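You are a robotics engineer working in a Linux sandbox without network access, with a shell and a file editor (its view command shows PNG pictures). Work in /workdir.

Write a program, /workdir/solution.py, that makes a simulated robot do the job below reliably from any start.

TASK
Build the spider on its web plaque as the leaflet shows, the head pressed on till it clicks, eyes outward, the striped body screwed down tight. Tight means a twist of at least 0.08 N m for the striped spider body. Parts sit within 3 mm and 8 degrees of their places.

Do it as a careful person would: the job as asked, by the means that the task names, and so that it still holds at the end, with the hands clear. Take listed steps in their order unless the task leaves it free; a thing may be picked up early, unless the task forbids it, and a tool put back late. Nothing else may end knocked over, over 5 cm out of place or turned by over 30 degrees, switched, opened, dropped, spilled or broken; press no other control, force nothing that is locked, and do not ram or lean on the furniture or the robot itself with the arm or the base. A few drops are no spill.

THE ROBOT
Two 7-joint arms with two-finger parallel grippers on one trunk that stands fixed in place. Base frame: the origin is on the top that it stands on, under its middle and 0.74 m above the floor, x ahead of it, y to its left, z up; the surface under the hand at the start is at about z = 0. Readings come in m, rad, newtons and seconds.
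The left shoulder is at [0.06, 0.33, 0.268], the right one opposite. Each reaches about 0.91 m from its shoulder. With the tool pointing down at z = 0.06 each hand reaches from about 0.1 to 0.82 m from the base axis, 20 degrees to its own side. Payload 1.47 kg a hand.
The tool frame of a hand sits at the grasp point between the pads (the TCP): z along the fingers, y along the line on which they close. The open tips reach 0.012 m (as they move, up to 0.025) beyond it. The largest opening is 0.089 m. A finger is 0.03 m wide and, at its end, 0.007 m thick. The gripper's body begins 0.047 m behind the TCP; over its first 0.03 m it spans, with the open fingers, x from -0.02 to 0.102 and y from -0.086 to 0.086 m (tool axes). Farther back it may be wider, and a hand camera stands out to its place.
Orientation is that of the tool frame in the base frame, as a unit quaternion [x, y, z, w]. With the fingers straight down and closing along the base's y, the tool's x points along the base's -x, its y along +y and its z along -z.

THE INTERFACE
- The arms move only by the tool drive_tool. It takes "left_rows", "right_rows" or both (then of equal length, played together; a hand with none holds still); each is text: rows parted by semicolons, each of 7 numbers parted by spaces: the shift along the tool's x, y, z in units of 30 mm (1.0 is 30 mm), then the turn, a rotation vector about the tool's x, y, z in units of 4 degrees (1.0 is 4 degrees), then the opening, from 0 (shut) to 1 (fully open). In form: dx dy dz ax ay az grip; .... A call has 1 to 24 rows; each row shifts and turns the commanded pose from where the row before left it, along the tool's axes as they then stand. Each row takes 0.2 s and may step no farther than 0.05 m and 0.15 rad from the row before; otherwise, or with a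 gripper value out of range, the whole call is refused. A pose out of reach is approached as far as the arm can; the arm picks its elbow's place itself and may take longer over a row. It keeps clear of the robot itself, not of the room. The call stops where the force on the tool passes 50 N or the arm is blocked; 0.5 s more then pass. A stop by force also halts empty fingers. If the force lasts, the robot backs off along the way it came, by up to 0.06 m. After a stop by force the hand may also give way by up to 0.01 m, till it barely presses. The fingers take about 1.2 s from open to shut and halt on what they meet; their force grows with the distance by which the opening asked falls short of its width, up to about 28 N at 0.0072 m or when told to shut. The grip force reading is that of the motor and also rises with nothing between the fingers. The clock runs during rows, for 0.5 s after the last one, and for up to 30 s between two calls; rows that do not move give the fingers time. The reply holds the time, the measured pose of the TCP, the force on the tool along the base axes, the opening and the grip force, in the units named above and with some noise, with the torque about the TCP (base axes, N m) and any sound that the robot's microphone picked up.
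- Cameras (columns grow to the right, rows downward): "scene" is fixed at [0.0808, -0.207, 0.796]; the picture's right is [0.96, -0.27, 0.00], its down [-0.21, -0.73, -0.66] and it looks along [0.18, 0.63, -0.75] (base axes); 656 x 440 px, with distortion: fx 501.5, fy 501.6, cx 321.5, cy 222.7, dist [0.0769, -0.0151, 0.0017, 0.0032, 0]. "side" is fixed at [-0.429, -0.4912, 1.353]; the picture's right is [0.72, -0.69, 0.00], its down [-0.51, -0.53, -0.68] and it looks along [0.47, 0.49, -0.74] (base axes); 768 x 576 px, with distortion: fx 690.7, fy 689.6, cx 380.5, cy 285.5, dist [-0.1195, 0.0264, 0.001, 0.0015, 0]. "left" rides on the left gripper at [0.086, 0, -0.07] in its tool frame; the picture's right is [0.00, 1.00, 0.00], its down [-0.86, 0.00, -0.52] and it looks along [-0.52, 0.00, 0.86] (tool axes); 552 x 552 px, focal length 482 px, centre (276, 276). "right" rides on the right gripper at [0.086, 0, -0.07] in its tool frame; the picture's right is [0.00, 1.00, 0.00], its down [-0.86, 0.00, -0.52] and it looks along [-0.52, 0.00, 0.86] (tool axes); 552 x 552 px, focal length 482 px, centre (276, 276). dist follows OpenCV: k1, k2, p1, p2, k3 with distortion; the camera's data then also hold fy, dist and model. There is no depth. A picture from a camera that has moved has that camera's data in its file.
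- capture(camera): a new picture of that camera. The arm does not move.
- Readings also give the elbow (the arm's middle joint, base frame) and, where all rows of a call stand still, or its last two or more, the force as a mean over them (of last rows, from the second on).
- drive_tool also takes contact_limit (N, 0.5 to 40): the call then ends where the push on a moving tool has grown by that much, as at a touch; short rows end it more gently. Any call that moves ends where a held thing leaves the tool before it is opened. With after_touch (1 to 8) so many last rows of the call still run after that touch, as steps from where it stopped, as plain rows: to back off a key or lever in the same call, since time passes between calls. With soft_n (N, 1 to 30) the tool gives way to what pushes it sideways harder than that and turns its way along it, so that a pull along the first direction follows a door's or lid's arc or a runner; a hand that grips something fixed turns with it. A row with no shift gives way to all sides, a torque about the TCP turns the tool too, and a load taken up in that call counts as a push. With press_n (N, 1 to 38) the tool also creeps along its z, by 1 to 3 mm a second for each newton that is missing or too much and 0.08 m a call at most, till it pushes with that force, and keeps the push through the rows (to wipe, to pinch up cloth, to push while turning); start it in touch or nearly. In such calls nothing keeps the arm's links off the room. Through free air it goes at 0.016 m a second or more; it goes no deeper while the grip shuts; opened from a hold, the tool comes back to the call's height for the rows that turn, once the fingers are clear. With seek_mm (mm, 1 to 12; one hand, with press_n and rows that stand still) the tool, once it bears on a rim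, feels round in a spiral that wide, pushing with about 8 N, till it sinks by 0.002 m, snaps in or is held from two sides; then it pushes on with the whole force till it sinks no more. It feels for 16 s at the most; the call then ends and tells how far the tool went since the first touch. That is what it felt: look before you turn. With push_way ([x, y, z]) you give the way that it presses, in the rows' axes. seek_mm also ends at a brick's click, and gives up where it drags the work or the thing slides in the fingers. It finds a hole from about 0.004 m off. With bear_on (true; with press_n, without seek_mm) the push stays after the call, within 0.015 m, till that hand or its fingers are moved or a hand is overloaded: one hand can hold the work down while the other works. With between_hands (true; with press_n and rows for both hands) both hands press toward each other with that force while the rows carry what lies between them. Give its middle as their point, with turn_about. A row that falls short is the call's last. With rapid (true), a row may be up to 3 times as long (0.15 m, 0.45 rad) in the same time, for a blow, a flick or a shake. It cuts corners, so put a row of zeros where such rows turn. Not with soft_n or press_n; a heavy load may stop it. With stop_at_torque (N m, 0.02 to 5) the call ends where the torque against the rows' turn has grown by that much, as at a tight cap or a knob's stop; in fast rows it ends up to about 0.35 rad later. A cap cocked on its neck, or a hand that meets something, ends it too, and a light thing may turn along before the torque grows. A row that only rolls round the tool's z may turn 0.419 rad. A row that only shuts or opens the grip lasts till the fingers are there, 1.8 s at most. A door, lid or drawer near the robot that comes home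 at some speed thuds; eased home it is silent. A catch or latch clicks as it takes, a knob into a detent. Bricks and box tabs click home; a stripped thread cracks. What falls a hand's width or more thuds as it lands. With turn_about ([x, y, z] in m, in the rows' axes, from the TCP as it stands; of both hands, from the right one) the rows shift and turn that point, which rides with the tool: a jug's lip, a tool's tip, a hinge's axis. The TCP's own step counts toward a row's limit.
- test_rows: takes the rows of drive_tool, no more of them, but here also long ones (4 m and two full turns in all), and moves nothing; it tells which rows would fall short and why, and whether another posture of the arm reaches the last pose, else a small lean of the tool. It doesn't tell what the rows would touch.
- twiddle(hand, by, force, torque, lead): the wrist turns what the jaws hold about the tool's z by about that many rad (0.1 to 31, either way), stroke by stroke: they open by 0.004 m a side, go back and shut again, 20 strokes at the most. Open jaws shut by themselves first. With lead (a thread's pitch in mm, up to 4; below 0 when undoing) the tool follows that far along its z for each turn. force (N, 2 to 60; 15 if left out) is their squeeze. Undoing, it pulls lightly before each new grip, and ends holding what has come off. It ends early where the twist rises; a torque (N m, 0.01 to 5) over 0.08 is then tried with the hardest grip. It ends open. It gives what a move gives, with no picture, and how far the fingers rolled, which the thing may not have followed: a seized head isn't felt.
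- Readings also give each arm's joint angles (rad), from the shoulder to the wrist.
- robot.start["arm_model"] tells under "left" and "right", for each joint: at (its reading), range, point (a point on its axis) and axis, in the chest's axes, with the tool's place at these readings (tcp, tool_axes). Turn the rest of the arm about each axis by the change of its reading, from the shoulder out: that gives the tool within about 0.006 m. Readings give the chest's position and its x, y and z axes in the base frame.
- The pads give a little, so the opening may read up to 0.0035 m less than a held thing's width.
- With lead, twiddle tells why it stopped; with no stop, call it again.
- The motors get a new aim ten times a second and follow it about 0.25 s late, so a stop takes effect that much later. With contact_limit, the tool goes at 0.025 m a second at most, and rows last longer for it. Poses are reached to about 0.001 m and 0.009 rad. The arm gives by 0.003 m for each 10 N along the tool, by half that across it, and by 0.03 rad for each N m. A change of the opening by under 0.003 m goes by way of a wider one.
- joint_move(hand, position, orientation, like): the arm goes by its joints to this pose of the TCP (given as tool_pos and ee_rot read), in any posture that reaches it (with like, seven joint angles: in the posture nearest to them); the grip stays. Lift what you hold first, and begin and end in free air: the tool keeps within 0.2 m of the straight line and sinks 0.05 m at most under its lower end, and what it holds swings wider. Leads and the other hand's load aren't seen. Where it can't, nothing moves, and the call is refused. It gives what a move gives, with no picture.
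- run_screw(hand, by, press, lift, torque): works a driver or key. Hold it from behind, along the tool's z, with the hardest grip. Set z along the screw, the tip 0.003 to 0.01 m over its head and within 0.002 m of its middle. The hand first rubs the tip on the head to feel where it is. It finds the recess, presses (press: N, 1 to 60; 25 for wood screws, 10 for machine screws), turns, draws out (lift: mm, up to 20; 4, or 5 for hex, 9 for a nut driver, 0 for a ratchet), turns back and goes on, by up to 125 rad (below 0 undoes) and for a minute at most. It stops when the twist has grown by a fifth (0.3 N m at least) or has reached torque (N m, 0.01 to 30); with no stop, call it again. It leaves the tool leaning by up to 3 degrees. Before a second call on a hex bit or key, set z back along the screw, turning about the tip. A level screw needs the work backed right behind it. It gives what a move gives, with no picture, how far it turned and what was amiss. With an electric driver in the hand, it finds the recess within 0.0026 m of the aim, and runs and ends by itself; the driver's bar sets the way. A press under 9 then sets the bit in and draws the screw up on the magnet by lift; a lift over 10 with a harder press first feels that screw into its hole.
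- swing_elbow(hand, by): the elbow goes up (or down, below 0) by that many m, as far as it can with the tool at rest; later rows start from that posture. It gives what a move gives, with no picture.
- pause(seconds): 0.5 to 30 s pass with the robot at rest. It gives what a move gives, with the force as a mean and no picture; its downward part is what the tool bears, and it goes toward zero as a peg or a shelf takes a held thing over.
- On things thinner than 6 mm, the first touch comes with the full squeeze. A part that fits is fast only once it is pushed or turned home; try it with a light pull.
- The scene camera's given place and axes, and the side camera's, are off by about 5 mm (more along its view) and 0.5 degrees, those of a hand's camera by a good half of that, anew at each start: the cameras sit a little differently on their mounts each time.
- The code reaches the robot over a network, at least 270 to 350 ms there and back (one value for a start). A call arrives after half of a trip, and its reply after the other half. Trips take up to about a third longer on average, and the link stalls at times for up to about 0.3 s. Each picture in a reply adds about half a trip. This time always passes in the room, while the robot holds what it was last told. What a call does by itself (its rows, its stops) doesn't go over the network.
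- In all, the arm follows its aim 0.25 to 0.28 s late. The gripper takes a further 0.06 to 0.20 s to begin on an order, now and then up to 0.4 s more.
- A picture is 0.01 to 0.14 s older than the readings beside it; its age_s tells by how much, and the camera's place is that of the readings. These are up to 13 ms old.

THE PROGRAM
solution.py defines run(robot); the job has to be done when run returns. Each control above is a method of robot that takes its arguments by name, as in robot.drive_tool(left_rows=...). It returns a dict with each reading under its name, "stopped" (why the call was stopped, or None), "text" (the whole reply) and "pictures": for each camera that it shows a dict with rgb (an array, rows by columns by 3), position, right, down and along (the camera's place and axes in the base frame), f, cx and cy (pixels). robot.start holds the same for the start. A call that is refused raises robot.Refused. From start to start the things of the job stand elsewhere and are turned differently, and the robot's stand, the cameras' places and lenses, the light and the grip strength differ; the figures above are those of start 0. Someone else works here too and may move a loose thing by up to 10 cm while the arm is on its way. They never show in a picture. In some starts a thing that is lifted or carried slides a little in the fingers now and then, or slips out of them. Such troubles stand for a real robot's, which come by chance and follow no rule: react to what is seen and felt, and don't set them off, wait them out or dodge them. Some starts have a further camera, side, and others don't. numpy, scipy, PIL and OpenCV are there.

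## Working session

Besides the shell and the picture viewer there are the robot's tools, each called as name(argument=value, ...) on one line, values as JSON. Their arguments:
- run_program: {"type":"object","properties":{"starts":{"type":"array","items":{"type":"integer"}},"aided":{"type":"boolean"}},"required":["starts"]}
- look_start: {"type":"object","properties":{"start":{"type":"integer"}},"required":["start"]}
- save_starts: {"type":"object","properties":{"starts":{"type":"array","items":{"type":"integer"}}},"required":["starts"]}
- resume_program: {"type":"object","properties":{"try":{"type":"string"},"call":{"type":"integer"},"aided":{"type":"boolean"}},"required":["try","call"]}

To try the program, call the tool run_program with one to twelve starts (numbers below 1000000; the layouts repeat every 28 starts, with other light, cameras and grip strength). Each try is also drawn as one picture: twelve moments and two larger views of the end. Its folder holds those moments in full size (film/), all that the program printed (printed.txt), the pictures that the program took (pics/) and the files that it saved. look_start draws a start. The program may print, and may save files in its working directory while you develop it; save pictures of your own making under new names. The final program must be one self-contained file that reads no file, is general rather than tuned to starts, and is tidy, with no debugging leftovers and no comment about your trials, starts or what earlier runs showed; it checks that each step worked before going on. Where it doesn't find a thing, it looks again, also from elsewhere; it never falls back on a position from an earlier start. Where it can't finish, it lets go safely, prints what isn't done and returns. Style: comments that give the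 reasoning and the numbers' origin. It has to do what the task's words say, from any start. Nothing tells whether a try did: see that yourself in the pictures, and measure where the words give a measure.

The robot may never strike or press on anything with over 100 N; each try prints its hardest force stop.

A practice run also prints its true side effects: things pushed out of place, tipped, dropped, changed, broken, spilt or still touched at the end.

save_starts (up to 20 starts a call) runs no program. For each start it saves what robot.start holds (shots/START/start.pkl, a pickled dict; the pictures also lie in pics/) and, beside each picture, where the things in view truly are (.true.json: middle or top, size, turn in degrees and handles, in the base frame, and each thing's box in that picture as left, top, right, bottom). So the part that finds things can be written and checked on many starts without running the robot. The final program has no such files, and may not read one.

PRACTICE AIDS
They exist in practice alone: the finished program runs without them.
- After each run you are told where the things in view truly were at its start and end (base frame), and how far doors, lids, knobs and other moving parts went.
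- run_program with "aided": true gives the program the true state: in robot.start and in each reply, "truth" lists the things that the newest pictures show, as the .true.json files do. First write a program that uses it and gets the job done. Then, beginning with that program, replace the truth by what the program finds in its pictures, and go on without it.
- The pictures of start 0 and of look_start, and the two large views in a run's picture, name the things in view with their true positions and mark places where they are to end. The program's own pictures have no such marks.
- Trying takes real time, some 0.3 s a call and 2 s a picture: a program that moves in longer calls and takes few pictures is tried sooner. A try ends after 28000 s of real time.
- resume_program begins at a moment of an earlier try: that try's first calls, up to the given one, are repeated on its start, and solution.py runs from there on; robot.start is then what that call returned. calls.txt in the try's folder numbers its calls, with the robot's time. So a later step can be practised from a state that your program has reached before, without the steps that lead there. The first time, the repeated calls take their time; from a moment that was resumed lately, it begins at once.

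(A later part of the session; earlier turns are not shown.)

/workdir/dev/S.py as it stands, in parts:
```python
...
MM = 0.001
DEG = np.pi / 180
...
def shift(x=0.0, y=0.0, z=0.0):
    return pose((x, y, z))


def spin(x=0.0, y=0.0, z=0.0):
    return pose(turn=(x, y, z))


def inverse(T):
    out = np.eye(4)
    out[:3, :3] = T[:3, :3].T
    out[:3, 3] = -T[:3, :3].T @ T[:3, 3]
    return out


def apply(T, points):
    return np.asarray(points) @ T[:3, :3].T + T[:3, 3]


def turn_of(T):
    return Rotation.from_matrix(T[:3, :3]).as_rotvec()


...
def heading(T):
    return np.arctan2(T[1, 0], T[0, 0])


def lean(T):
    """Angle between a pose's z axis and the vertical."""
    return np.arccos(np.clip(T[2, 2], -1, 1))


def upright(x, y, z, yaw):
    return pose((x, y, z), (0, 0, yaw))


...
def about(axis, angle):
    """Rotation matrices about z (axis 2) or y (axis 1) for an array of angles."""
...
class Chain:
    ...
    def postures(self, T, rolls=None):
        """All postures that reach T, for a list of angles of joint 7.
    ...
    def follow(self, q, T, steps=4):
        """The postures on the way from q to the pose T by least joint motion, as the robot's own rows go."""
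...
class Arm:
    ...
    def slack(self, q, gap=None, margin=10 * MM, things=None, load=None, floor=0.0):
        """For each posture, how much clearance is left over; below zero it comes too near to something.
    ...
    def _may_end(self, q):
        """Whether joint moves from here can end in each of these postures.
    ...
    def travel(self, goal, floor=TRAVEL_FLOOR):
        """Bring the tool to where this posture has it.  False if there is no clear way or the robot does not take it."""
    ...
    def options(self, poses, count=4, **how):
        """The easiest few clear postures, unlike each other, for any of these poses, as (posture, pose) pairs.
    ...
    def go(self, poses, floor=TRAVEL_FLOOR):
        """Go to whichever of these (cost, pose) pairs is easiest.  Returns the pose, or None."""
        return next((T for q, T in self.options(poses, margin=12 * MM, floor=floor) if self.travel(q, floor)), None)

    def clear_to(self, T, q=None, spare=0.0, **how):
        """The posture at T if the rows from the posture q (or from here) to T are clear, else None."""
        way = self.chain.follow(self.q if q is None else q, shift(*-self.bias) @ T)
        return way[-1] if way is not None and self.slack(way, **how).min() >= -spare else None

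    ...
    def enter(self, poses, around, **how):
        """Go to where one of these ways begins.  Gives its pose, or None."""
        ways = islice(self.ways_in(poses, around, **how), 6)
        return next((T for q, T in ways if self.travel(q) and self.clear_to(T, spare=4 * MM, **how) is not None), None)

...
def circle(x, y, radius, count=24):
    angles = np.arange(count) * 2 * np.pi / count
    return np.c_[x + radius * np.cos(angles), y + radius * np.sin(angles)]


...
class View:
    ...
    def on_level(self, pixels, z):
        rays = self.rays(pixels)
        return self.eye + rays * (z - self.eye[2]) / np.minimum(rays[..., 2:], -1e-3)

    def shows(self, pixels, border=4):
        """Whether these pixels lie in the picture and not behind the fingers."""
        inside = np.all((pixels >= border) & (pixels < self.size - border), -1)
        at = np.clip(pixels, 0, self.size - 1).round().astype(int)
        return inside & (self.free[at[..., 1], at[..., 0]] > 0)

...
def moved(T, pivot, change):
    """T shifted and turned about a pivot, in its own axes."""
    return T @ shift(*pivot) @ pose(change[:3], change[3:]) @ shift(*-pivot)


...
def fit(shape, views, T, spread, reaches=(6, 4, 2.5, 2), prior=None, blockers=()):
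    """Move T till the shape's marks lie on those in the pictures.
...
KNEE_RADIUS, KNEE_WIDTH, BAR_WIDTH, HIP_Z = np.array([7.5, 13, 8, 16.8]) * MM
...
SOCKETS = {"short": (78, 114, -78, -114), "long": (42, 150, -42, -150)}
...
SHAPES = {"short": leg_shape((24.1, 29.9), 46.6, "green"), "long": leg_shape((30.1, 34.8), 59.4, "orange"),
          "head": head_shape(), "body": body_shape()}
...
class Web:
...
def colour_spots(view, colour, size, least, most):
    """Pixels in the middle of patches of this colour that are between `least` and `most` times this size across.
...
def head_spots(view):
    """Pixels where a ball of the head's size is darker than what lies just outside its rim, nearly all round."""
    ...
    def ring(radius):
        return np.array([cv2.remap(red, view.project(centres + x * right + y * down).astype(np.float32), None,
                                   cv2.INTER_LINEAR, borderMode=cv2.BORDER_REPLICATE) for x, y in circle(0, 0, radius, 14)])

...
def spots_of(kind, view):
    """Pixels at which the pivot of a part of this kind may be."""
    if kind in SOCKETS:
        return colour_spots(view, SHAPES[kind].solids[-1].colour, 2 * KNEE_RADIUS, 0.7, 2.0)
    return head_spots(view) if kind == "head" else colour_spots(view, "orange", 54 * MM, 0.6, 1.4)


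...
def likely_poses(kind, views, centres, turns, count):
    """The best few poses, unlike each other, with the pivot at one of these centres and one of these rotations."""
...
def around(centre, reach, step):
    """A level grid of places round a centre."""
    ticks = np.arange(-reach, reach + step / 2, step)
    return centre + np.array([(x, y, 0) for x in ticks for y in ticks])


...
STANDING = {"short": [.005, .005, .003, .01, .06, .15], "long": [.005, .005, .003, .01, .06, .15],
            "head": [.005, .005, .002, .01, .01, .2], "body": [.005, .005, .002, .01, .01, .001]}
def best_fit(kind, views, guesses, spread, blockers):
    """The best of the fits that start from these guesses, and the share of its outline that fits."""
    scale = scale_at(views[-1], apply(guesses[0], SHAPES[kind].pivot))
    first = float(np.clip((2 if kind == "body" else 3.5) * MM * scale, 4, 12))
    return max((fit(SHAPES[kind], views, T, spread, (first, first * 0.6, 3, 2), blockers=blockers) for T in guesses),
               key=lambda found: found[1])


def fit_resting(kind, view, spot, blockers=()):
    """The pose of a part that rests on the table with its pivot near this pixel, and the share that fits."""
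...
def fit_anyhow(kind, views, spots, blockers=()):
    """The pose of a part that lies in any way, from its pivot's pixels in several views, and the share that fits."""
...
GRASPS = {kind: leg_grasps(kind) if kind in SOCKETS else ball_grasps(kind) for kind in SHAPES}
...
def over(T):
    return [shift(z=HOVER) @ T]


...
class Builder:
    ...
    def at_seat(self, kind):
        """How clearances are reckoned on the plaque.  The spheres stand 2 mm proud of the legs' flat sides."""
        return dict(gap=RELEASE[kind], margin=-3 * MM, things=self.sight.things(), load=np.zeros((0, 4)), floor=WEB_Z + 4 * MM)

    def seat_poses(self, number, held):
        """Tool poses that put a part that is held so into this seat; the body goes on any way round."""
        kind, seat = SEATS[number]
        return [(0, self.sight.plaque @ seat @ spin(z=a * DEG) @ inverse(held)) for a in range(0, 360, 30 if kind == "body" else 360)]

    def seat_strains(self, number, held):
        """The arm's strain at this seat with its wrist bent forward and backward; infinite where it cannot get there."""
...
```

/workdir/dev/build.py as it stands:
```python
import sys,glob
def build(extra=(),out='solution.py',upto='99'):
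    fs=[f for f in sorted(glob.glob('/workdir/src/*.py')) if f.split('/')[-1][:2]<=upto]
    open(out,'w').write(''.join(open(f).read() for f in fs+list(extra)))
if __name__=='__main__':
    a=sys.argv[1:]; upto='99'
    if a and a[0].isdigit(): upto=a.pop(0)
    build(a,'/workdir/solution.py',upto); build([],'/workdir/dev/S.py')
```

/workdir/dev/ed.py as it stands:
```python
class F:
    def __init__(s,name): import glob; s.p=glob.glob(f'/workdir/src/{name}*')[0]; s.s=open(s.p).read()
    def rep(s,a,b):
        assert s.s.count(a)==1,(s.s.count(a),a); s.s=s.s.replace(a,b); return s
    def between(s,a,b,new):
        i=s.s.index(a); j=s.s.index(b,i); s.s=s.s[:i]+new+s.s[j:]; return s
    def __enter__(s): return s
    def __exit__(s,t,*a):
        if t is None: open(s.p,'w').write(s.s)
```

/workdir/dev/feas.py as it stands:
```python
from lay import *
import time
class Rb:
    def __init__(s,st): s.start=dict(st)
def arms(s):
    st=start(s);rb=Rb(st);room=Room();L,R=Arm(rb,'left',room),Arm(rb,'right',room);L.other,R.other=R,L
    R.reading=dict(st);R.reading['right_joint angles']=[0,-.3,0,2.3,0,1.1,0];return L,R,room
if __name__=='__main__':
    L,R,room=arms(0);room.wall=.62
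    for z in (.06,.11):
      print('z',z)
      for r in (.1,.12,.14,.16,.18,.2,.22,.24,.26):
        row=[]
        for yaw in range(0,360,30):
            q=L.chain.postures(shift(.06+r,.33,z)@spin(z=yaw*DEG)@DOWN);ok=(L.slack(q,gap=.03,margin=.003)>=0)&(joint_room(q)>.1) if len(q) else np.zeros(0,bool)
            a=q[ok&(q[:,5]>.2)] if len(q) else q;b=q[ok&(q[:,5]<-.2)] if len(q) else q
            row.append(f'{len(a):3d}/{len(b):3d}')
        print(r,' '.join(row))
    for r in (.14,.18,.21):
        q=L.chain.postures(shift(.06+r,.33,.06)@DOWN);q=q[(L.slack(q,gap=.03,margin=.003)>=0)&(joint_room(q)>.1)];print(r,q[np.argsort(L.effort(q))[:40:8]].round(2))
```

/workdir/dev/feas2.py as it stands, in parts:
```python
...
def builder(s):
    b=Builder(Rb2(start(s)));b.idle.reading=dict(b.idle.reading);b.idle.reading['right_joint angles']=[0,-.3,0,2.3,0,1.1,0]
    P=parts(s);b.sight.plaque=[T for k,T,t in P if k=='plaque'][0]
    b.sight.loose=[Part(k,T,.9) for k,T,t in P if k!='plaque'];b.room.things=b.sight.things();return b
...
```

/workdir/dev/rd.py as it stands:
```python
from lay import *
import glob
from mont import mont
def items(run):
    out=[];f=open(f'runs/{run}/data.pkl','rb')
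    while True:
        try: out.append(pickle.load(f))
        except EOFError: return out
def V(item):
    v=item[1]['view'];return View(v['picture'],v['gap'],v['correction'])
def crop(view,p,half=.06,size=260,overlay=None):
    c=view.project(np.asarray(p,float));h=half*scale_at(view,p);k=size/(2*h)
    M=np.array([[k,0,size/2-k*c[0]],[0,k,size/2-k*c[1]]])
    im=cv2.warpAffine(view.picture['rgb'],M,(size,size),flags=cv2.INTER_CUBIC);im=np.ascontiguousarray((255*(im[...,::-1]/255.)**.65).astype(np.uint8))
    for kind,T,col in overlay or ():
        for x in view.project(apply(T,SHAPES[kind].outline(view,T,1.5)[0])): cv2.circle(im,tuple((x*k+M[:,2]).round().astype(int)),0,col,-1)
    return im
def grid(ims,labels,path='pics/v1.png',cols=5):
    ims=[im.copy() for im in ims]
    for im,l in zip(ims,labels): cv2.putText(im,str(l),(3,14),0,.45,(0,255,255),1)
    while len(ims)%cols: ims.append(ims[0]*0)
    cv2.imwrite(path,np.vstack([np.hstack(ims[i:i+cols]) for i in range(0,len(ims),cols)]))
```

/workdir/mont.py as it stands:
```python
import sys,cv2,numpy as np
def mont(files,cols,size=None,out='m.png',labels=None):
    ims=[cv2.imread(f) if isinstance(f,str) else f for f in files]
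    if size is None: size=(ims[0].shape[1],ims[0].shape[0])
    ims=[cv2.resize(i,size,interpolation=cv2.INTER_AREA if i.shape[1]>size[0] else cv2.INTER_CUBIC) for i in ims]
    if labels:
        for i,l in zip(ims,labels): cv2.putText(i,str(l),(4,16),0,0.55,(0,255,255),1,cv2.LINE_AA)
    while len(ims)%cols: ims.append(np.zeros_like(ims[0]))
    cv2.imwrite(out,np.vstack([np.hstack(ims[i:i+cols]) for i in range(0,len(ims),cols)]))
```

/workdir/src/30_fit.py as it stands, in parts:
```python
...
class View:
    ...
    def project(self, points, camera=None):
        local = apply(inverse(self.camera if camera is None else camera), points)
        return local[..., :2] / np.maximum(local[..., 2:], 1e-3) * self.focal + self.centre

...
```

View /workdir/pics/v1.png

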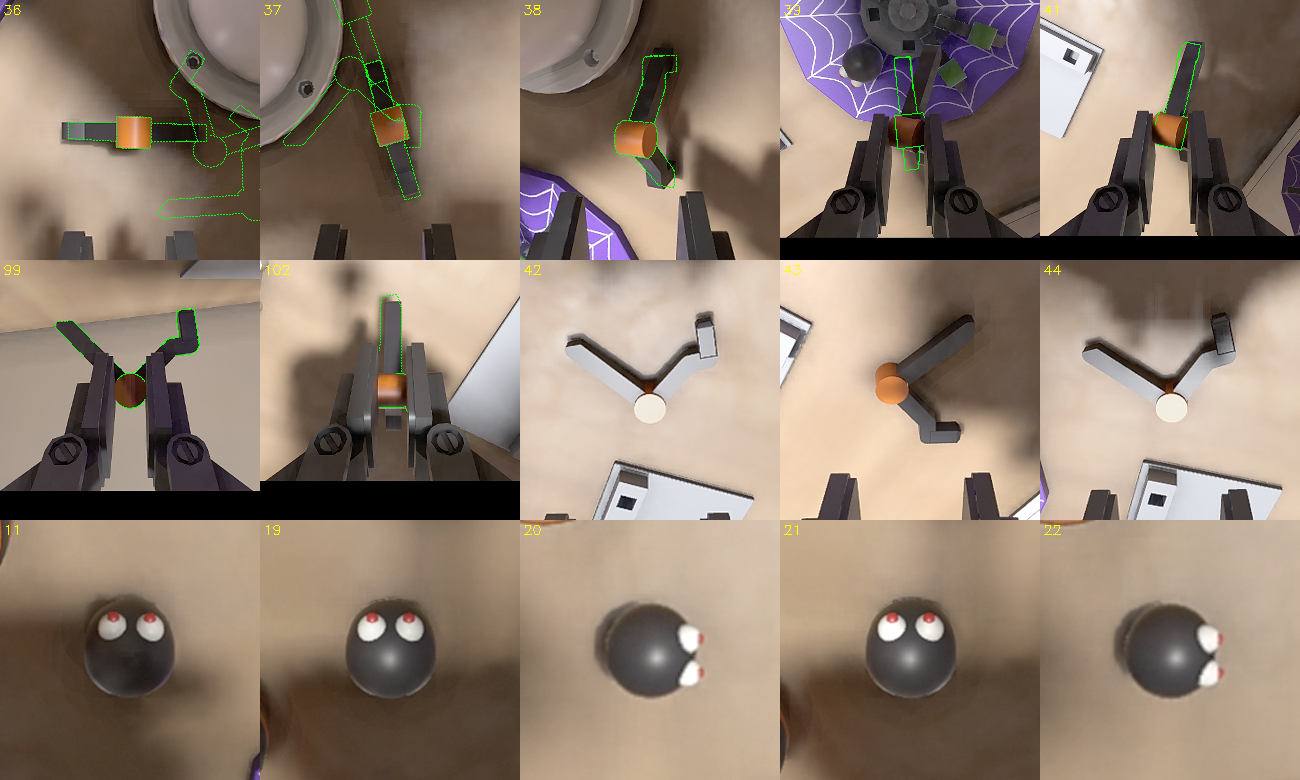

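```bash
cd /workdir; cat > /tmp/v.py <<'E'
import sys;sys.path.insert(0,'/workdir/dev')
from rd import *
I=items('024_start26')
for i in (11,19,20,21,22):
    v=V(I[i]);sp=head_spots(v);print(i,v.project(np.array([.365,.02,.012])).round(),sp,[(k,round(s,2),(T[:3,3]*1000).round().tolist()) for k,T,s in I[i][1]['loose'] if k=='head'])
    for s in sp:
        T,sh=fit_resting('head',v,s);print('   ',s,T[:3,3].round(4),round(heading(T)/DEG),round(sh,2))
E
python3 /tmp/v.py; sed -n 1,214p src/30_fit.py
```

```text
11 [278. 225.] [array([280, 220]), array([ 14, 428]), array([112, 150])] [('head', 0.38, [147.0, 209.0, -0.0]), ('head', 0.22, [404.0, 321.0, -0.0]), ('head', 0.33, [426.0, 226.0, 0.0]), ('head', 0.21, [128.0, 218.0, 0.0]), ('head', 0.14, [-50.0, 34.0, -0.0]), ('head', 0.85, [365.0, 21.0, -2.0])]
    [280 220] [ 0.365  0.021 -0.003] -118 0.85
    [ 14 428] [ 0.563  0.072 -0.   ] 135 0.52
    [112 150] [ 0.407 -0.038  0.   ] 171 0.25
19 [273. 224.] [array([112, 320]), array([330, 428]), array([286,  56])] [('head', 0.38, [147.0, 209.0, -0.0]), ('head', 0.22, [404.0, 321.0, -0.0]), ('head', 0.33, [426.0, 226.0, 0.0]), ('head', 0.21, [128.0, 218.0, 0.0]), ('head', 0.14, [-50.0, 34.0, -0.0]), ('head', 0.24, [303.0, 21.0, -0.0])]
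    [112 320] [ 0.41  -0.045 -0.   ] 170 0.22
    [330 428] [ 0.509  0.059 -0.   ] -39 0.38
    [286  56] [ 0.303  0.021 -0.001] -127 0.26
20 [267. 232.] [array([264, 232]), array([396,  60]), array([212, 134])] [('head', 0.38, [147.0, 209.0, -0.0]), ('head', 0.22, [404.0, 321.0, -0.0]), ('head', 0.33, [426.0, 226.0, 0.0]), ('head', 0.21, [128.0, 218.0, 0.0]), ('head', 0.14, [-50.0, 34.0, -0.0]), ('head', 0.91, [365.0, 20.0, -0.0])]
    [264 232] [ 0.365  0.02  -0.001] -178 0.91
    [396  60] [ 0.28  -0.095 -0.   ] 118 0.22
    [212 134] [ 0.404 -0.046  0.   ] -1 0.29
21 [272. 227.] [array([112, 322]), array([330, 430]), array([284,  60])] [('head', 0.38, [147.0, 209.0, -0.0]), ('head', 0.22, [404.0, 321.0, -0.0]), ('head', 0.33, [426.0, 226.0, 0.0]), ('head', 0.21, [128.0, 218.0, 0.0]), ('head', 0.14, [-50.0, 34.0, -0.0]), ('head', 0.17, [302.0, 21.0, -0.0])]
    [112 322] [ 0.409 -0.046 -0.   ] 164 0.19
    [330 430] [0.501 0.055 0.   ] -82 0.34
    [284  60] [ 0.302  0.021 -0.   ] -165 0.17
22 [267. 231.] [array([264, 230]), array([396,  58]), array([212, 134])] [('head', 0.38, [147.0, 209.0, -0.0]), ('head', 0.22, [404.0, 321.0, -0.0]), ('head', 0.33, [426.0, 226.0, 0.0]), ('head', 0.21, [128.0, 218.0, 0.0]), ('head', 0.14, [-50.0, 34.0, -0.0]), ('head', 0.89, [365.0, 20.0, -0.0])]
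    [264 230] [ 0.365  0.02  -0.001] -179 0.89
    [396  58] [ 0.281 -0.096 -0.   ] 116 0.27
    [212 134] [ 0.404 -0.046  0.   ] 1 0.29


# ---------------------------------------------------------------------------------------------------------------
# Pictures, and fitting known shapes to them
# ---------------------------------------------------------------------------------------------------------------

class Solid:
    """A convex piece of one colour."""

    def __init__(self, corners, colour):
        self.corners, self.colour = np.asarray(corners, float), colour
        self.planes = np.unique(ConvexHull(self.corners).equations.round(7), axis=0)

    def entry(self, eye, rays):
        """How far along each ray it is met; infinite where it is missed."""
        rate = rays @ self.planes[:, :3].T
        reach = -(self.planes[:, :3] @ eye + self.planes[:, 3]) / np.where(np.abs(rate) < 1e-12, 1e-12, rate)
        enter = np.where(rate < 0, reach, -np.inf).max(1)
        leave = np.where(rate >= 0, reach, np.inf).min(1)
        return np.where((enter < leave) & (enter > 0), enter, np.inf)


def prism(profile, low, high):
    """Corners of an (x, z) profile drawn out along y."""
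    return [(x, y, z) for x, z in profile for y in (low, high)]


def circle(x, y, radius, count=24):
    angles = np.arange(count) * 2 * np.pi / count
    return np.c_[x + radius * np.cos(angles), y + radius * np.sin(angles)]


def lathe(profile, count=36):
    """Corners of a (radius, z) profile turned about z."""
    return np.vstack([np.c_[circle(0, 0, r, count), np.full(count, z)] for r, z in profile])


class View:
    """One picture of a hand camera with its pose."""

    def __init__(self, picture, gap, correction=np.eye(4)):
        self.picture = picture  # log
        self.rgb = cv2.GaussianBlur(picture["rgb"].astype(np.float32), (0, 0), 0.6)
        self.focal, self.size = picture["f"], picture["rgb"].shape[0]
        self.centre = np.array([picture["cx"], picture["cy"]]) - 0.5      # pixel centres lie at whole numbers here
        axes = np.c_[picture["right"], picture["down"], picture["along"]]
        self.given = pose(picture["position"], Rotation.from_matrix(axes).as_rotvec())
        self.tool = self.given @ inverse(CAMERA_MOUNT)
        self.gap = gap
        self.correct(correction)

    def correct(self, correction):
        self.camera = self.given @ correction
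        self.eye = self.camera[:3, 3]
        tip, half = fingertip(self.gap), self.gap / 2
        self.free = np.ones((self.size, self.size), np.uint8)
        for side in (-1, 1):
            finger = [(x, side * (half + y), tip + z) for x in (-.016, .016)
                      for y, z in ((-.0003, .001), (.008, .001), (.014, -.012), (.016, -.05), (-.0003, -.05))]
            corners = self.project(apply(self.tool, finger)).astype(np.int32)
            cv2.fillConvexPoly(self.free, cv2.convexHull(corners), 0)

    def project(self, points, camera=None):
        local = apply(inverse(self.camera if camera is None else camera), points)
        return local[..., :2] / np.maximum(local[..., 2:], 1e-3) * self.focal + self.centre

    def rays(self, pixels):
        flat = (np.asarray(pixels, float) - self.centre) / self.focal
        return np.concatenate([flat, np.ones(flat.shape[:-1] + (1,))], -1) @ self.camera[:3, :3].T

    def on_level(self, pixels, z):
        rays = self.rays(pixels)
        return self.eye + rays * (z - self.eye[2]) / np.minimum(rays[..., 2:], -1e-3)

    def shows(self, pixels, border=4):
        """Whether these pixels lie in the picture and not behind the fingers."""
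        inside = np.all((pixels >= border) & (pixels < self.size - border), -1)
        at = np.clip(pixels, 0, self.size - 1).round().astype(int)
        return inside & (self.free[at[..., 1], at[..., 0]] > 0)

    def sample(self, pixels):
        flat = np.clip(pixels, 0, self.size - 1).reshape(-1, 2)
        values = [ndimage.map_coordinates(self.rgb[..., k], flat.T[::-1], order=1) for k in range(3)]
        return np.stack(values, -1).reshape(pixels.shape[:-1] + (3,))

    def across(self, pixels, normals, offsets):
        """Colours along each normal, averaged over 3 px sideways against the grain."""
        line = pixels[:, None] + offsets[None, :, None] * normals[:, None]
        sideways = (normals[:, ::-1] * [1, -1])[:, None]
        return np.mean([self.sample(line + k * sideways) for k in (-1, 0, 1)], 0)


def likeness(rgb, colour):
    """How much like this colour each pixel is.  Only ratios count, so that shadows and exposure matter little."""
    r, g, b = np.moveaxis(np.log(rgb + 6.0), -1, 0)
    return {"dark": lambda: -(r + g + b) / 3, "white": lambda: (g + b) / 2, "green": lambda: g - (2 * r + b) / 3,
            "orange": lambda: r - (g + b) / 2, "purple": lambda: b - g}[colour]()


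def best_offsets(score, offsets, reach):
    """For each row, where its peak lies (near ones are preferred) and how high it is."""
    peaks = (score[:, 1:-1] >= score[:, :-2]) & (score[:, 1:-1] > score[:, 2:]) & (np.abs(offsets[1:-1]) <= reach)
    best = (np.where(peaks, score[:, 1:-1], 0) * np.exp(-0.5 * (offsets[1:-1] / reach) ** 2)).argmax(1) + 1
    rows = np.arange(len(score))
    before, at, after = score[rows, best - 1], score[rows, best], score[rows, best + 1]
    fraction = np.clip(0.5 * (before - after) / np.minimum(before - 2 * at + after, -1e-9), -0.5, 0.5)
    return offsets[best] + fraction * (offsets[1] - offsets[0]), np.where(peaks[rows, best - 1], at, 0)


class Shape:
    """A thing made of convex solids.  It is matched by its outline and by the borders between its colours.

    The pivot is where it is held.  The spheres stand for it where clearances are worked out.
    """

    def __init__(self, solids, pivot, spheres=None):
        self.solids, self.pivot, self.spheres = solids, np.asarray(pivot, float), spheres
        self.corners = np.vstack([s.corners for s in solids])

    def spheres_at(self, T):
        return np.c_[apply(T, self.spheres[:, :3]), self.spheres[:, 3]]

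    def first_hit(self, view, T, pixels):
        """Which solid each pixel shows (-1 for none), and how far off."""
        eye, rays = apply(inverse(T), view.eye), view.rays(pixels) @ T[:3, :3]
        entry = np.array([s.entry(eye, rays) for s in self.solids])
        return np.where(np.isfinite(entry.min(0)), entry.argmin(0), -1), entry.min(0)

    def outline(self, view, T, spacing=3.0):
        """Points of the thing that lie on a visible border, the border's outward normals, and the colours within."""
        points, normals, owner = [], [], []
        for k, solid in enumerate(self.solids):
            flat = view.project(apply(T, solid.corners))
            ring = cv2.convexHull(flat.astype(np.float32), returnPoints=False).ravel()
            ring = np.r_[ring, ring[0]]
            sides = np.diff(flat[ring], axis=0)
            run = np.r_[0, np.cumsum(np.linalg.norm(sides, axis=1))]
            at = np.arange(spacing / 2, run[-1], max(spacing, run[-1] / 150))
            points.append(np.stack([np.interp(at, run, c) for c in solid.corners[ring].T], 1))
            normals.append(unit(sides[np.searchsorted(run, at) - 1][:, ::-1] * [1, -1]))
            owner.append(np.full(len(at), k))
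        points, normals, owner = np.vstack(points), np.vstack(normals), np.concatenate(owner)
        pixels = view.project(apply(T, points))
        colours = np.array([s.colour for s in self.solids] + [""])
        within, beyond = (self.first_hit(view, T, pixels + s * normals)[0] for s in (-0.7, 2.0))
        keep = (colours[within] == colours[owner]) & (colours[beyond] != colours[owner])
        keep &= view.shows(pixels) & view.shows(pixels + 2 * normals)
        return points[keep], normals[keep], colours[owner][keep]

    def match(self, view, T, reach):
        """Outline points, their normals, how far along these the picture's edge lies, and how sure that is."""
        points, normals, colours = self.outline(view, T)
        offsets = np.arange(-reach - 3, reach + 3.01, 0.5)
        rgb = view.across(view.project(apply(T, points)), normals, offsets)
        step = np.zeros(rgb.shape[:2])
        for colour in set(colours):
            like = likeness(rgb[colours == colour], colour)
            step[colours == colour, 4:-4] = like[:, :-8] - like[:, 8:]
        # The steepest change marks the edge; the colours 2 px to either side say whether it can be this thing's.
        slope = np.linalg.norm(ndimage.gaussian_filter1d(rgb, 1.2, axis=1, order=1), axis=2)
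        fits = ndimage.maximum_filter1d(np.clip(step / 0.25, 0, 1), 3, axis=1)
        level = ndimage.gaussian_filter1d(rgb.mean(2), 12, axis=1) + 15
        found, strength = best_offsets(slope / level * fits, offsets, reach)
        return points, normals, found, np.clip(strength / 0.06, 0, 1) * (strength > 0.015)


def moved(T, pivot, change):
    """T shifted and turned about a pivot, in its own axes."""
    return T @ shift(*pivot) @ pose(change[:3], change[3:]) @ shift(*-pivot)


def change_between(A, B, pivot):
    D = shift(*-pivot) @ inverse(A) @ B @ shift(*pivot)
    return np.r_[D[:3, 3], turn_of(D)]


def matches(shape, view, T, reach, blockers=()):
    """shape.match without the points that other things hide.  Gives points, normals, target pixels and weights."""
    points, normals, found, weight = shape.match(view, T, reach)
    pixels = view.project(apply(T, points))
    depth = apply(inverse(view.camera) @ T, points)[:, 2]
    keep = np.ones(len(points), bool)
    for other, place in blockers:
        for s in (-2, 2):
            keep &= other.first_hit(view, place, pixels + s * normals)[1] > depth + 0.03
    return points[keep], normals[keep], (pixels + found[:, None] * normals)[keep], weight[keep]


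def fit(shape, views, T, spread, reaches=(6, 4, 2.5, 2), prior=None, blockers=()):
    """Move T till the shape's marks lie on those in the pictures.

    `spread` tells how far the thing is expected to be from `prior`, along and about its own axes.  Returns the pose
    and the share of the marks that were found within a pixel.
    """
    prior = T if prior is None else prior
    for reach in reaches:
        found = [(view,) + matches(shape, view, T, reach, blockers) for view in views]
        weight = np.concatenate([f[4] for f in found])
        if len(weight) < 12:
            return T, 0.0

        def misses(place):
            return np.concatenate([np.sum((v.project(apply(place, p)) - at) * n, 1) for v, p, n, at, _ in found])

        for _ in range(3):
            miss = misses(T)
            J = np.stack([misses(moved(T, shape.pivot, 1e-5 * e)) - miss for e in np.eye(6)], 1) / 1e-5
            # Neighbouring marks err alike, so each counts as if it were good to 1.5 px only.
            w = weight / (1 + (miss / (0.3 * reach)) ** 2) / 1.5 ** 2
            stiff = 1 / np.square(spread)
            step = np.linalg.solve(J.T @ (J * w[:, None]) + np.diag(stiff),
                                   -J.T @ (w * miss) - stiff * change_between(prior, T, shape.pivot))
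            T = moved(T, shape.pivot, step)
    return T, float(np.mean((np.abs(misses(T)) < 1.0) * np.minimum(2 * weight, 1)))
```

```bash
cd /workdir; cat > /tmp/v.py <<'E'
import sys;sys.path.insert(0,'/workdir/dev')
from rd import *
from feas2 import *
I=items('024_start12')
vs=[V(I[i]) for i in (36,37,38)]
T=I[38][1]['T'];piv=SHAPES['long'].pivot
Tr=upright(.129,.43,0,-160*DEG)
for name,views in (('36',vs[:1]),('37',vs[1:2]),('38',vs[2:]),('36+37',vs[:2]),('all',vs)):
    for G in (T,moved(T,piv,[0,0,0,0,0,np.pi]),Tr):
        F,s=best_fit('long',views,[G],STANDING['long'],());print(name,(F[:3,3]*1000).round(1),(Rotation.from_matrix(F[:3,:3]).as_euler('ZYX')/DEG).round(),round(s,2),end=' | ')
    print()
I=items('024_start26');b=builder(26);arm=b.arm;sight=b.sight
sight.plaque=I[9][1]['plaque'];sight.loose=[p for p in sight.loose if p.kind!='head'];b.room.wall=.496
print(heading(sight.plaque)/DEG)
for g in GRASPS['head']:
    if g.direct and g.cost<2:
        held=inverse(g.held)
        print((g.held[:3,3]*1000).round(),(turn_of(g.held)/DEG).round(),g.cost,[b.seat_strains(0,shift(z=-dz)@held).round(1) for dz in (0,.002,.004)])
E
python3 /tmp/v.py; awk '$1>=25 && $1<=32' runs/024_start26/calls.txt | head -0; grep -n "" runs/024_start26/calls.txt | sed -n '55,75p' | cut -c1-220
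```

```text
36 [ 78.6 411.7  -2.5] [21. -9.  0.] 0.85 | 36 [129.6 430.9   0.2] [-159.    1.   -0.] 0.82 | 36 [129.6 430.8  -0. ] [-159.    1.   -0.] 0.83 | 
37 [ 78.2 411.4  -2.8] [21. -9.  1.] 0.64 | 37 [131.2 432.4   4.6] [-158.    5.   -1.] 0.55 | 37 [128.5 431.5  -1.5] [-158.    0.   -1.] 0.63 | 
38 [ 79.3 411.2  -4.7] [ 22. -11.   0.] 0.57 | 38 [129.4 430.4   0.5] [-159.    1.   -0.] 0.86 | 38 [129.2 430.3   0.6] [-159.    0.    0.] 0.87 | 
36+37 [ 78.6 411.6  -1.8] [ 21. -10.   0.] 0.76 | 36+37 [129.5 431.    3. ] [-159.    1.   -0.] 0.68 | 36+37 [129.3 430.7   1.3] [-159.    0.   -0.] 0.69 | 
all [ 78.3 411.5  -3.8] [ 21. -10.   0.] 0.64 | all [129.1 430.6   1. ] [-159.    1.   -0.] 0.7 | all [129.1 430.5   0.9] [-159.    0.   -0.] 0.7 | 
-179.11615338159257
[-3.  0. 29.] [  0. 165.   0.] 1.5 [array([0.3, 4.2]), array([inf, inf]), array([inf, inf])]
[ 2.  0. 30.] [  0. 180.   0.] 1.5 [array([1.1, 5.9]), array([1.1, 5.9]), array([1.1, 5.8])]
[ 7.  0. 29.] [  -0. -165.   -0.] 1.5 [array([inf, 3.4]), array([inf, inf]), array([inf, inf])]
[ 7. -0. 29.] [-178.    0.   23.] 0.0 [array([inf, 3.4]), array([inf, inf]), array([inf, inf])]
[13. -0. 28.] [-178.    0.   23.] 1.0 [array([inf, inf]), array([inf, inf]), array([inf, inf])]
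[-0.  0. 31.] [-178.    0.   23.] 1.0 [array([inf, 3.4]), array([inf, 3.9]), array([inf, inf])]
[ 2.  0. 30.] [-180.    0.    0.] 0.0 [array([1.1, 5.9]), array([1.1, 5.9]), array([1.1, 5.8])]
[ 9. -0. 30.] [-180.    0.    0.] 1.0 [array([1.1, 6. ]), array([1.2, 5.9]), array([1.2, 5.9])]
[-5.  0. 30.] [-180.    0.    0.] 1.0 [array([1. , 5.8]), array([0.9, 5. ]), array([0.9, 5.7])]
[-3.  0. 29.] [178.  -0.  23.] 0.0 [array([0.2, 4. ]), array([inf, inf]), array([inf, inf])]
[ 4. -0. 31.] [178.  -0.  23.] 1.0 [array([0.3, 4. ]), array([0.3, 4. ]), array([inf, inf])]
[-9.  0. 28.] [178.  -0.  23.] 1.0 [array([inf, inf]), array([inf, inf]), array([inf, inf])]
55:55 136.2 s capture
56:56 139.4 s drive_tool
57:57 141.0 s drive_tool
58:58 142.7 s drive_tool
59:59 144.1 s drive_tool
60:60 146.1 s joint_move
61:61 146.4 s capture
62:62 149.3 s drive_tool
63:63 151.9 s drive_tool
64:64 153.3 s drive_tool
65:65 155.0 s drive_tool
66:66 156.1 s drive_tool
67:67 157.8 s joint_move
68:68 158.1 s capture
69:69 163.1 s joint_move
70:70 163.5 s capture
71:71 166.6 s drive_tool
72:72 168.2 s drive_tool
73:73 169.9 s drive_tool
74:74 171.2 s drive_tool
75:75 174.1 s joint_move
```

```bash
cd /workdir; cat > /tmp/v.py <<'E'
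import sys;sys.path.insert(0,'/workdir/dev')
from rd import *
from feas2 import *
I=items('024_start26');b=builder(26);arm=b.arm;sight=b.sight
sight.plaque=I[9][1]['plaque'];sight.loose=[p for p in sight.loose if p.kind!='head'];b.room.wall=.496
held=inverse(shift(.002,0,.030)@spin(x=np.pi))
T=b.seat_poses(0,held)[0][1];how=b.at_seat('head')
q=arm.chain.postures(T);s=arm.slack(q,**how);ok=(s>-.004)&(q[:,5]>0)
for qq,ss in zip(q[ok],s[ok]):
    w=arm.chain.follow(qq,over(T)[0])
    print(qq.round(2),round(ss*1000,1),arm._may_end(qq),w is not None and (arm.slack(w,**how)*1000).round(1),w is not None and (w[-1].round(2),arm._may_end(w[-1])))
E
python3 /tmp/v.py | head -50
```

```text
[ 0.15 -0.42  0.84  3.    0.65  0.53 -2.76] -0.1 True [ 3.2  6.8 10.8 15.1] (array([ 0.2 , -0.68,  0.73,  2.96,  0.61,  0.83, -2.76]), np.True_)
[ 0.21 -0.4   0.77  3.    0.59  0.51 -2.72] 4.3 True [ 7.4 10.8 14.5 18.7] (array([ 0.25, -0.66,  0.67,  2.96,  0.56,  0.81, -2.72]), np.True_)
[ 0.26 -0.39  0.7   3.01  0.53  0.5  -2.68] 4.3 True [12.  15.1 18.7 22.6] (array([ 0.3 , -0.64,  0.61,  2.97,  0.51,  0.79, -2.69]), np.True_)
[ 0.32 -0.37  0.62  3.01  0.47  0.48 -2.64] 4.3 True [16.8 19.8 23.1 22.1] (array([ 0.35, -0.62,  0.55,  2.97,  0.45,  0.77, -2.65]), np.True_)
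[ 0.38 -0.36  0.55  3.02  0.41  0.47 -2.6 ] 4.3 True [16.8 24.7 21.3 13.7] (array([ 0.41, -0.61,  0.49,  2.98,  0.4 ,  0.76, -2.61]), np.True_)
[ 0.44 -0.35  0.47  3.02  0.35  0.46 -2.56] 4.3 True [16.8 22.3 13.4  5.4] (array([ 0.46, -0.59,  0.42,  2.98,  0.34,  0.74, -2.57]), np.True_)
[ 0.5  -0.34  0.39  3.02  0.29  0.45 -2.52] 4.3 True [16.8 15.   5.7 -2.7] (array([ 0.52, -0.58,  0.35,  2.98,  0.28,  0.73, -2.53]), np.True_)
[ 0.56 -0.34  0.31  3.03  0.23  0.45 -2.48] 4.3 True [ 16.8   7.9  -1.9 -10.7] (array([ 0.57, -0.57,  0.28,  2.99,  0.23,  0.72, -2.49]), np.True_)
[ 0.62 -0.33  0.23  3.03  0.17  0.44 -2.44] 4.3 True [ 12.1   0.9  -9.4 -18.5] (array([ 0.63, -0.57,  0.21,  2.99,  0.17,  0.72, -2.44]), np.True_)
[ 0.69 -0.33  0.15  3.03  0.11  0.44 -2.4 ] 4.3 True [  5.7  -6.  -16.7 -26.2] (array([ 0.69, -0.56,  0.14,  2.99,  0.11,  0.71, -2.4 ]), np.True_)
[ 0.75 -0.33  0.07  3.03  0.05  0.44 -2.36] 4.3 True [ -0.6 -12.8 -23.9 -33.7] (array([ 0.75, -0.56,  0.06,  2.99,  0.05,  0.71, -2.36]), np.True_)
[ 0.81 -0.33 -0.01  3.03 -0.01  0.44 -2.32] 4.3 True [ -6.9 -19.6 -31.  -41.1] (array([ 0.81, -0.56, -0.01,  2.99, -0.01,  0.71, -2.32]), np.True_)
[ 0.87 -0.33 -0.09  3.03 -0.07  0.44 -2.28] 1.2 True [-13.2 -26.2 -38.  -48.4] (array([ 0.87, -0.56, -0.08,  2.99, -0.07,  0.71, -2.28]), np.True_)
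[ 3.    0.63 -1.93  2.95  1.    0.72 -3.  ] -1.8 True [-13.8 -22.5 -28.7 -32.9] (array([ 3.1 ,  0.86, -2.15,  2.93,  0.86,  0.99, -2.95]), np.False_)
[-2.99  0.42 -2.3   3.    0.65  0.53 -2.76] 0.7 True [5.  3.5 2.1 1. ] (array([-2.94,  0.68, -2.41,  2.96,  0.61,  0.83, -2.76]), np.True_)
[-2.94  0.4  -2.37  3.    0.59  0.51 -2.72] 4.3 True [ 3.8  2.1  0.6 -0.7] (array([-2.89,  0.66, -2.47,  2.96,  0.56,  0.81, -2.72]), np.True_)
[-2.88  0.39 -2.44  3.01  0.53  0.5  -2.68] 4.3 True [ 2.9  1.  -0.7 -2.1] (array([-2.84,  0.64, -2.53,  2.97,  0.51,  0.79, -2.69]), np.True_)
[-2.82  0.37 -2.52  3.01  0.47  0.48 -2.64] 4.3 True [ 2.4  0.3 -1.6 -3.2] (array([-2.79,  0.62, -2.59,  2.97,  0.45,  0.77, -2.65]), np.True_)
[-2.76  0.36 -2.59  3.02  0.41  0.47 -2.6 ] 4.3 True [ 2.1 -0.2 -2.2 -4. ] (array([-2.74,  0.61, -2.66,  2.98,  0.4 ,  0.76, -2.61]), np.True_)
[-2.7   0.35 -2.67  3.02  0.35  0.46 -2.56] 4.3 True [ 2.3 -0.3 -2.5 -4.5] (array([-2.68,  0.59, -2.72,  2.98,  0.34,  0.74, -2.57]), np.True_)
[-2.64  0.34 -2.75  3.02  0.29  0.45 -2.52] 4.3 True [ 2.7 -0.1 -2.5 -4.7] (array([-2.62,  0.58, -2.79,  2.98,  0.28,  0.73, -2.53]), np.True_)
[-2.58  0.34 -2.83  3.03  0.23  0.45 -2.48] 4.3 True [  3.5   0.5  -2.2 -10.7] (array([-2.57,  0.57, -2.86,  2.99,  0.23,  0.72, -2.49]), np.True_)
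[-2.52  0.33 -2.91  3.03  0.17  0.44 -2.44] 4.3 True [  4.5   0.9  -9.4 -18.5] (array([-2.51,  0.57, -2.93,  2.99,  0.17,  0.72, -2.44]), np.True_)
[-2.46  0.33 -2.99  3.03  0.11  0.44 -2.4 ] 0.9 True [ -0.3  -6.  -16.7 -26.2] (array([-2.45,  0.56, -3.01,  2.99,  0.11,  0.71, -2.4 ]), np.False_)
```

```bash
cd /workdir; grep -l SLIPPED runs/*/log.txt; ls runs | grep -c start; cat > /tmp/e3.py <<'E'
import sys;sys.path.insert(0,'/workdir/dev')
from ed import F
with F('20') as f:
    f.rep('''    def options(self, poses, count=4, **how):
        """The easiest few clear postures, unlike each other, for any of these poses, as (posture, pose) pairs.

        Each pose comes with a cost, or with two: for a wrist that is bent forward and one that is bent backward.
''','''    def options(self, poses, lead=lambda q, T: q, **how):
        """Clear postures for any of these poses, the easiest first and unlike each other, as (posture, pose) pairs.

        Each pose comes with a cost, or with two: for a wrist that is bent forward and one that is bent backward.
        `lead` gives for each posture the one from which it is to be approached, or None if there is none.
''')
    f.between('''        out = []
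        for first in range(0, len(order), 120):''','    def go(self','''        tried = []
        for first in range(0, len(order), 120):
            batch = order[first:first + 120]
            slack = self.slack(q[batch], **how)
            for i in batch[slack >= 0][np.argsort((cost[batch] + 80 * np.maximum(0.012 - slack, 0))[slack >= 0])]:
                if len(tried) == 40:
                    return
                if all(np.abs(q[i] - other).max() > apart for other, apart in tried):
                    start = lead(q[i], poses[which[i]][1])
                    tried.append((q[i], 0.12 if start is None else 0.4))
                    if start is not None:
                        yield start, poses[which[i]][1]

''')
    f.rep('''        return next((T for q, T in self.options(poses, margin=12 * MM, floor=floor) if self.travel(q, floor)), None)
''','''        ways = islice(self.options(poses, margin=12 * MM, floor=floor), 6)
        return next((T for q, T in ways if self.travel(q, floor)), None)
''')
    f.between('''        poses = sorted(poses, key''','    def enter(','''        def lead(q, T):
            first, *others = around(T)
            start = self.clear_to(first, q, **how)
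            usable = start is not None and start[5] * q[5] > 0 and self._may_end(start)
            return start if usable and all(self.clear_to(other, q, **how) is not None for other in others) else None

        poses = sorted(poses, key=lambda p: np.min(p[0] + np.array([0, 2])))
        for first in range(0, len(poses), 12):
            yield from islice(self.options(poses[first:first + 12], lead, **how), 4)

''')
with F('40') as f:
    f.rep('''def head_spots(view):
    """Pixels where a ball of the head's size is darker than what lies just outside its rim, nearly all round."""
    pixels = np.moveaxis(np.mgrid[0:view.size:2, 0:view.size:2], 0, -1)[..., ::-1]
    centres = view.on_level(pixels, SHAPES["head"].pivot[2])
''','''def ball_spots(view, kind):
    """Pixels where a ball of this kind's size is darker than what lies just outside its rim, nearly all round."""
    pixels = np.moveaxis(np.mgrid[0:view.size:2, 0:view.size:2], 0, -1)[..., ::-1]
    centres, radius = view.on_level(pixels, SHAPES[kind].pivot[2]), WIDTH[kind] / 2
''')
    f.rep('''    def ring(radius):
        return np.array([cv2.remap(red, view.project(centres + x * right + y * down).astype(np.float32), None,
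                                   cv2.INTER_LINEAR, borderMode=cv2.BORDER_REPLICATE) for x, y in circle(0, 0, radius, 14)])

    inner, outer, middle = ring(11.5 * MM), ring(16.5 * MM), ring(6 * MM)
''','''    def ring(share):
        places = [view.project(centres + x * right + y * down) for x, y in circle(0, 0, share * radius, 14)]
        return np.array([cv2.remap(red, p.astype(np.float32), None, cv2.INTER_LINEAR, borderMode=cv2.BORDER_REPLICATE)
                         for p in places])

    inner, outer, middle = ring(0.83), ring(1.19), ring(0.43)
''')
    f.rep('''    return head_spots(view) if kind == "head" else colour_spots(view, "orange", 54 * MM, 0.6, 1.4)
''','''    stripes = colour_spots(view, "orange", WIDTH[kind], 0.6, 1.4) if kind == "body" else []
    return stripes + ball_spots(view, kind)                   # from below, the body is nearly all dark
''')
    f.between('def fit_resting(','def fit_anyhow(','''def rests_flat(kind, T):
    """Whether a part stands, or a leg lies on its side.  One end on a holder's plate makes a leg slope by 5 degrees."""
    return lean(T) < 6.5 * DEG or kind in SOCKETS and abs(T[2, 1]) > np.cos(12 * DEG)


def likeliest(kind, fits):
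    """The best of these poses and shares of a loose part; a pose in which it would need a prop has to fit better."""
    return max(fits, key=lambda found: found[1] + 0.15 * rests_flat(kind, found[0]))


def grounded(kind, view, T):
    """T moved along the line of sight onto the table, if it is about there: one picture tells distances poorly."""
    low, ray = apply(T, SHAPES[kind].corners)[:, 2].min(), apply(T, SHAPES[kind].pivot) - view.eye
    return shift(*(-low * ray / ray[2])) @ T if low < 2 * MM else T


def turned_round(kind, T):
    """From above, a leg looks much the same either way round."""
    return moved(T, SHAPES[kind].pivot, [0, 0, 0, 0, 0, np.pi])


def fit_resting(kind, view, spot, blockers=()):
    """The pose of a part that rests on the table with its pivot near this pixel, and the share that fits."""
    pivot, turns = SHAPES[kind].pivot, about(2, np.arange(0, 360, 4) * DEG)
    centre = view.on_level(spot, pivot[2])
    if kind == "body":
        guesses = likely_poses(kind, [view], around(centre, 14 * MM, MM), turns[:1], 1)
    elif kind == "head":
        guesses = likely_poses(kind, [view], around(centre, 7.5 * MM, 1.5 * MM), turns, 2)
        guesses += likely_poses(kind, [view], centre[None], turns, 1)
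    else:
        guesses = likely_poses(kind, [view], around(centre, 2 * MM, 2 * MM), turns, 1)
        guesses.append(turned_round(kind, guesses[0]))
    fits = [best_fit(kind, [view], [T], STANDING[kind], blockers) for T in guesses]
    if likeliest(kind, fits)[1] < 0.7 and kind in SOCKETS:
        for side in (-1, 1):
            guesses = likely_poses(kind, [view], around(view.on_level(spot, KNEE_WIDTH / 2), 2 * MM, 2 * MM),
                                   turns @ spin(x=side * np.pi / 2)[:3, :3], 1)
            fits.append(best_fit(kind, [view], guesses, [.005, .002, .005, .06, .15, .06], blockers))
    elif likeliest(kind, fits)[1] < 0.7:
        guesses = likely_poses(kind, [view], around(centre, 0.1 * WIDTH[kind], 0.1 * WIDTH[kind]), ANY_TURN[kind][:800], 2)
        fits.append(best_fit(kind, [view], guesses, [.003] * 3 + [.3] * 3, blockers))
    T, share = likeliest(kind, fits)
    return grounded(kind, view, T), share


''')
    f.between('def fit_anyhow(','    across =','''def fit_anyhow(kind, views, spots, blockers=()):
    """Poses of a part that lies in any way, from its pivot's pixels in several views, and the shares that fit."""
''')
    f.between('    steps, count = {"body"','    centres = centre +','''    steps = {"body": (-4, 0, 4), "head": (-2.5, 0, 2.5)}.get(kind, (0,))
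''')
    f.rep('''    guesses = likely_poses(kind, views, centres, Rotation.random(count, 0).as_matrix(), 5)
    return best_fit(kind, views, guesses, [.005] * 3 + [.3] * 3, blockers)
''','''    guesses = likely_poses(kind, views, centres, ANY_TURN[kind], 5)
    return [best_fit(kind, views, [T], [.005] * 3 + [.3] * 3, blockers) for T in guesses]
''')
    f.rep('''

def best_fit(''','''# Rotations to try for a part that has tumbled: the fewer its features, the fewer are needed.
ANY_TURN = {kind: Rotation.random(count, 0).as_matrix()
            for kind, count in (("short", 30000), ("long", 30000), ("head", 4000), ("body", 800))}


def best_fit(''')
with F('60') as f:
    f.rep('''# Across the grip: the part's width, the opening to come down with, and the one to let go with between its neighbours.
WIDTH = {"short": KNEE_WIDTH, "long": KNEE_WIDTH, "head": 27.8 * MM, "body": 54 * MM}
''','''# The opening to come down with, and the one to let go with between a part's neighbours.
''')
with F('35') as f:
    f.rep('''NAMES = {''','''WIDTH = {"short": KNEE_WIDTH, "long": KNEE_WIDTH, "head": 27.8 * MM, "body": 54 * MM}
NAMES = {''')
E
python3 /tmp/e3.py; python3 dev/build.py; cat > /tmp/v.py <<'E'
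import sys,time;sys.path.insert(0,'/workdir/dev')
from rd import *
I=items('023_start3');ims=[];lab=[];P=np.array([.219,.05,.02])
for i in range(75,109):
    if 'view' not in I[i][1] or I[i][1]['view'] is None: continue
    v=V(I[i]);c=v.project(P)
    if not v.shows(c,30): continue
    t0=time.time();sp=spots_of('body',v);o=[];ov=[]
    for s in sp:
        T,sh=fit_resting('body',v,s);o.append((round(np.linalg.norm(s-c)),round(sh,2),round(lean(T)/DEG)))
        if np.linalg.norm(s-c)<25: ov.append(('body',T,(0,255,0)))
    print(i,round(np.linalg.norm(v.eye-P),2),o,round(time.time()-t0,1));ims.append(crop(v,P,.045,overlay=ov));lab.append(i)
grid(ims[:15],lab)
E
python3 /tmp/v.py
```

```text
runs/023_start3/log.txt
39
75 0.31 [(19, 0.12, 0), (281, 0.01, 0), (443, 0.0, 0)] 2.8
79 0.32 [(30, 0.17, 6), (270, 0.11, 0), (3, 0.4, 17), (282, 0.04, 0)] 3.7
84 0.31 [(18, 0.12, 0), (234, 0.0, 0), (349, 0.18, 0)] 2.7
88 0.21 [(25, 0.06, 0), (14, 0.06, 0), (3, 0.06, 0), (59, 0.07, 0)] 4.6
89 0.21 [(15, 0.1, 0), (6, 0.1, 0), (108, 0.01, 0), (134, 0.0, 0)] 4.5
90 0.2 [(45, 0.1, 3), (3, 0.06, 0), (347, 0.1, 0), (75, 0.07, 0)] 4.9
91 0.2 [(42, 0.13, 0), (3, 0.13, 0), (44, 0.09, 0), (69, 0.11, 0)] 5.0
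92 0.21 [(36, 0.15, 0), (3, 0.37, 1), (222, 0.06, 0), (128, 0.03, 0)] 4.9
93 0.21 [(93, 0.06, 0), (21, 0.23, 0), (2, 0.22, 0), (216, 0.05, 0), (197, 0.05, 0)] 6.4
97 0.39 [(402, 0.03, 0), (458, 0.06, 0), (2, 0.34, 10), (197, 0.08, 0), (358, 0.09, 0)] 4.4
103 0.54 [(8, 0.31, 5), (4, 0.32, 30), (203, 0.07, 0), (174, 0.11, 0)] 3.4
106 0.59 [(22, 0.29, 0), (446, 0.05, 0), (492, 0.12, 0), (352, 0.14, 0), (336, 0.24, 0)] 3.9
108 0.2 [(33, 0.04, 0), (7, 0.1, 0), (234, 0.0, 0), (319, 0.15, 0)] 3.9
```

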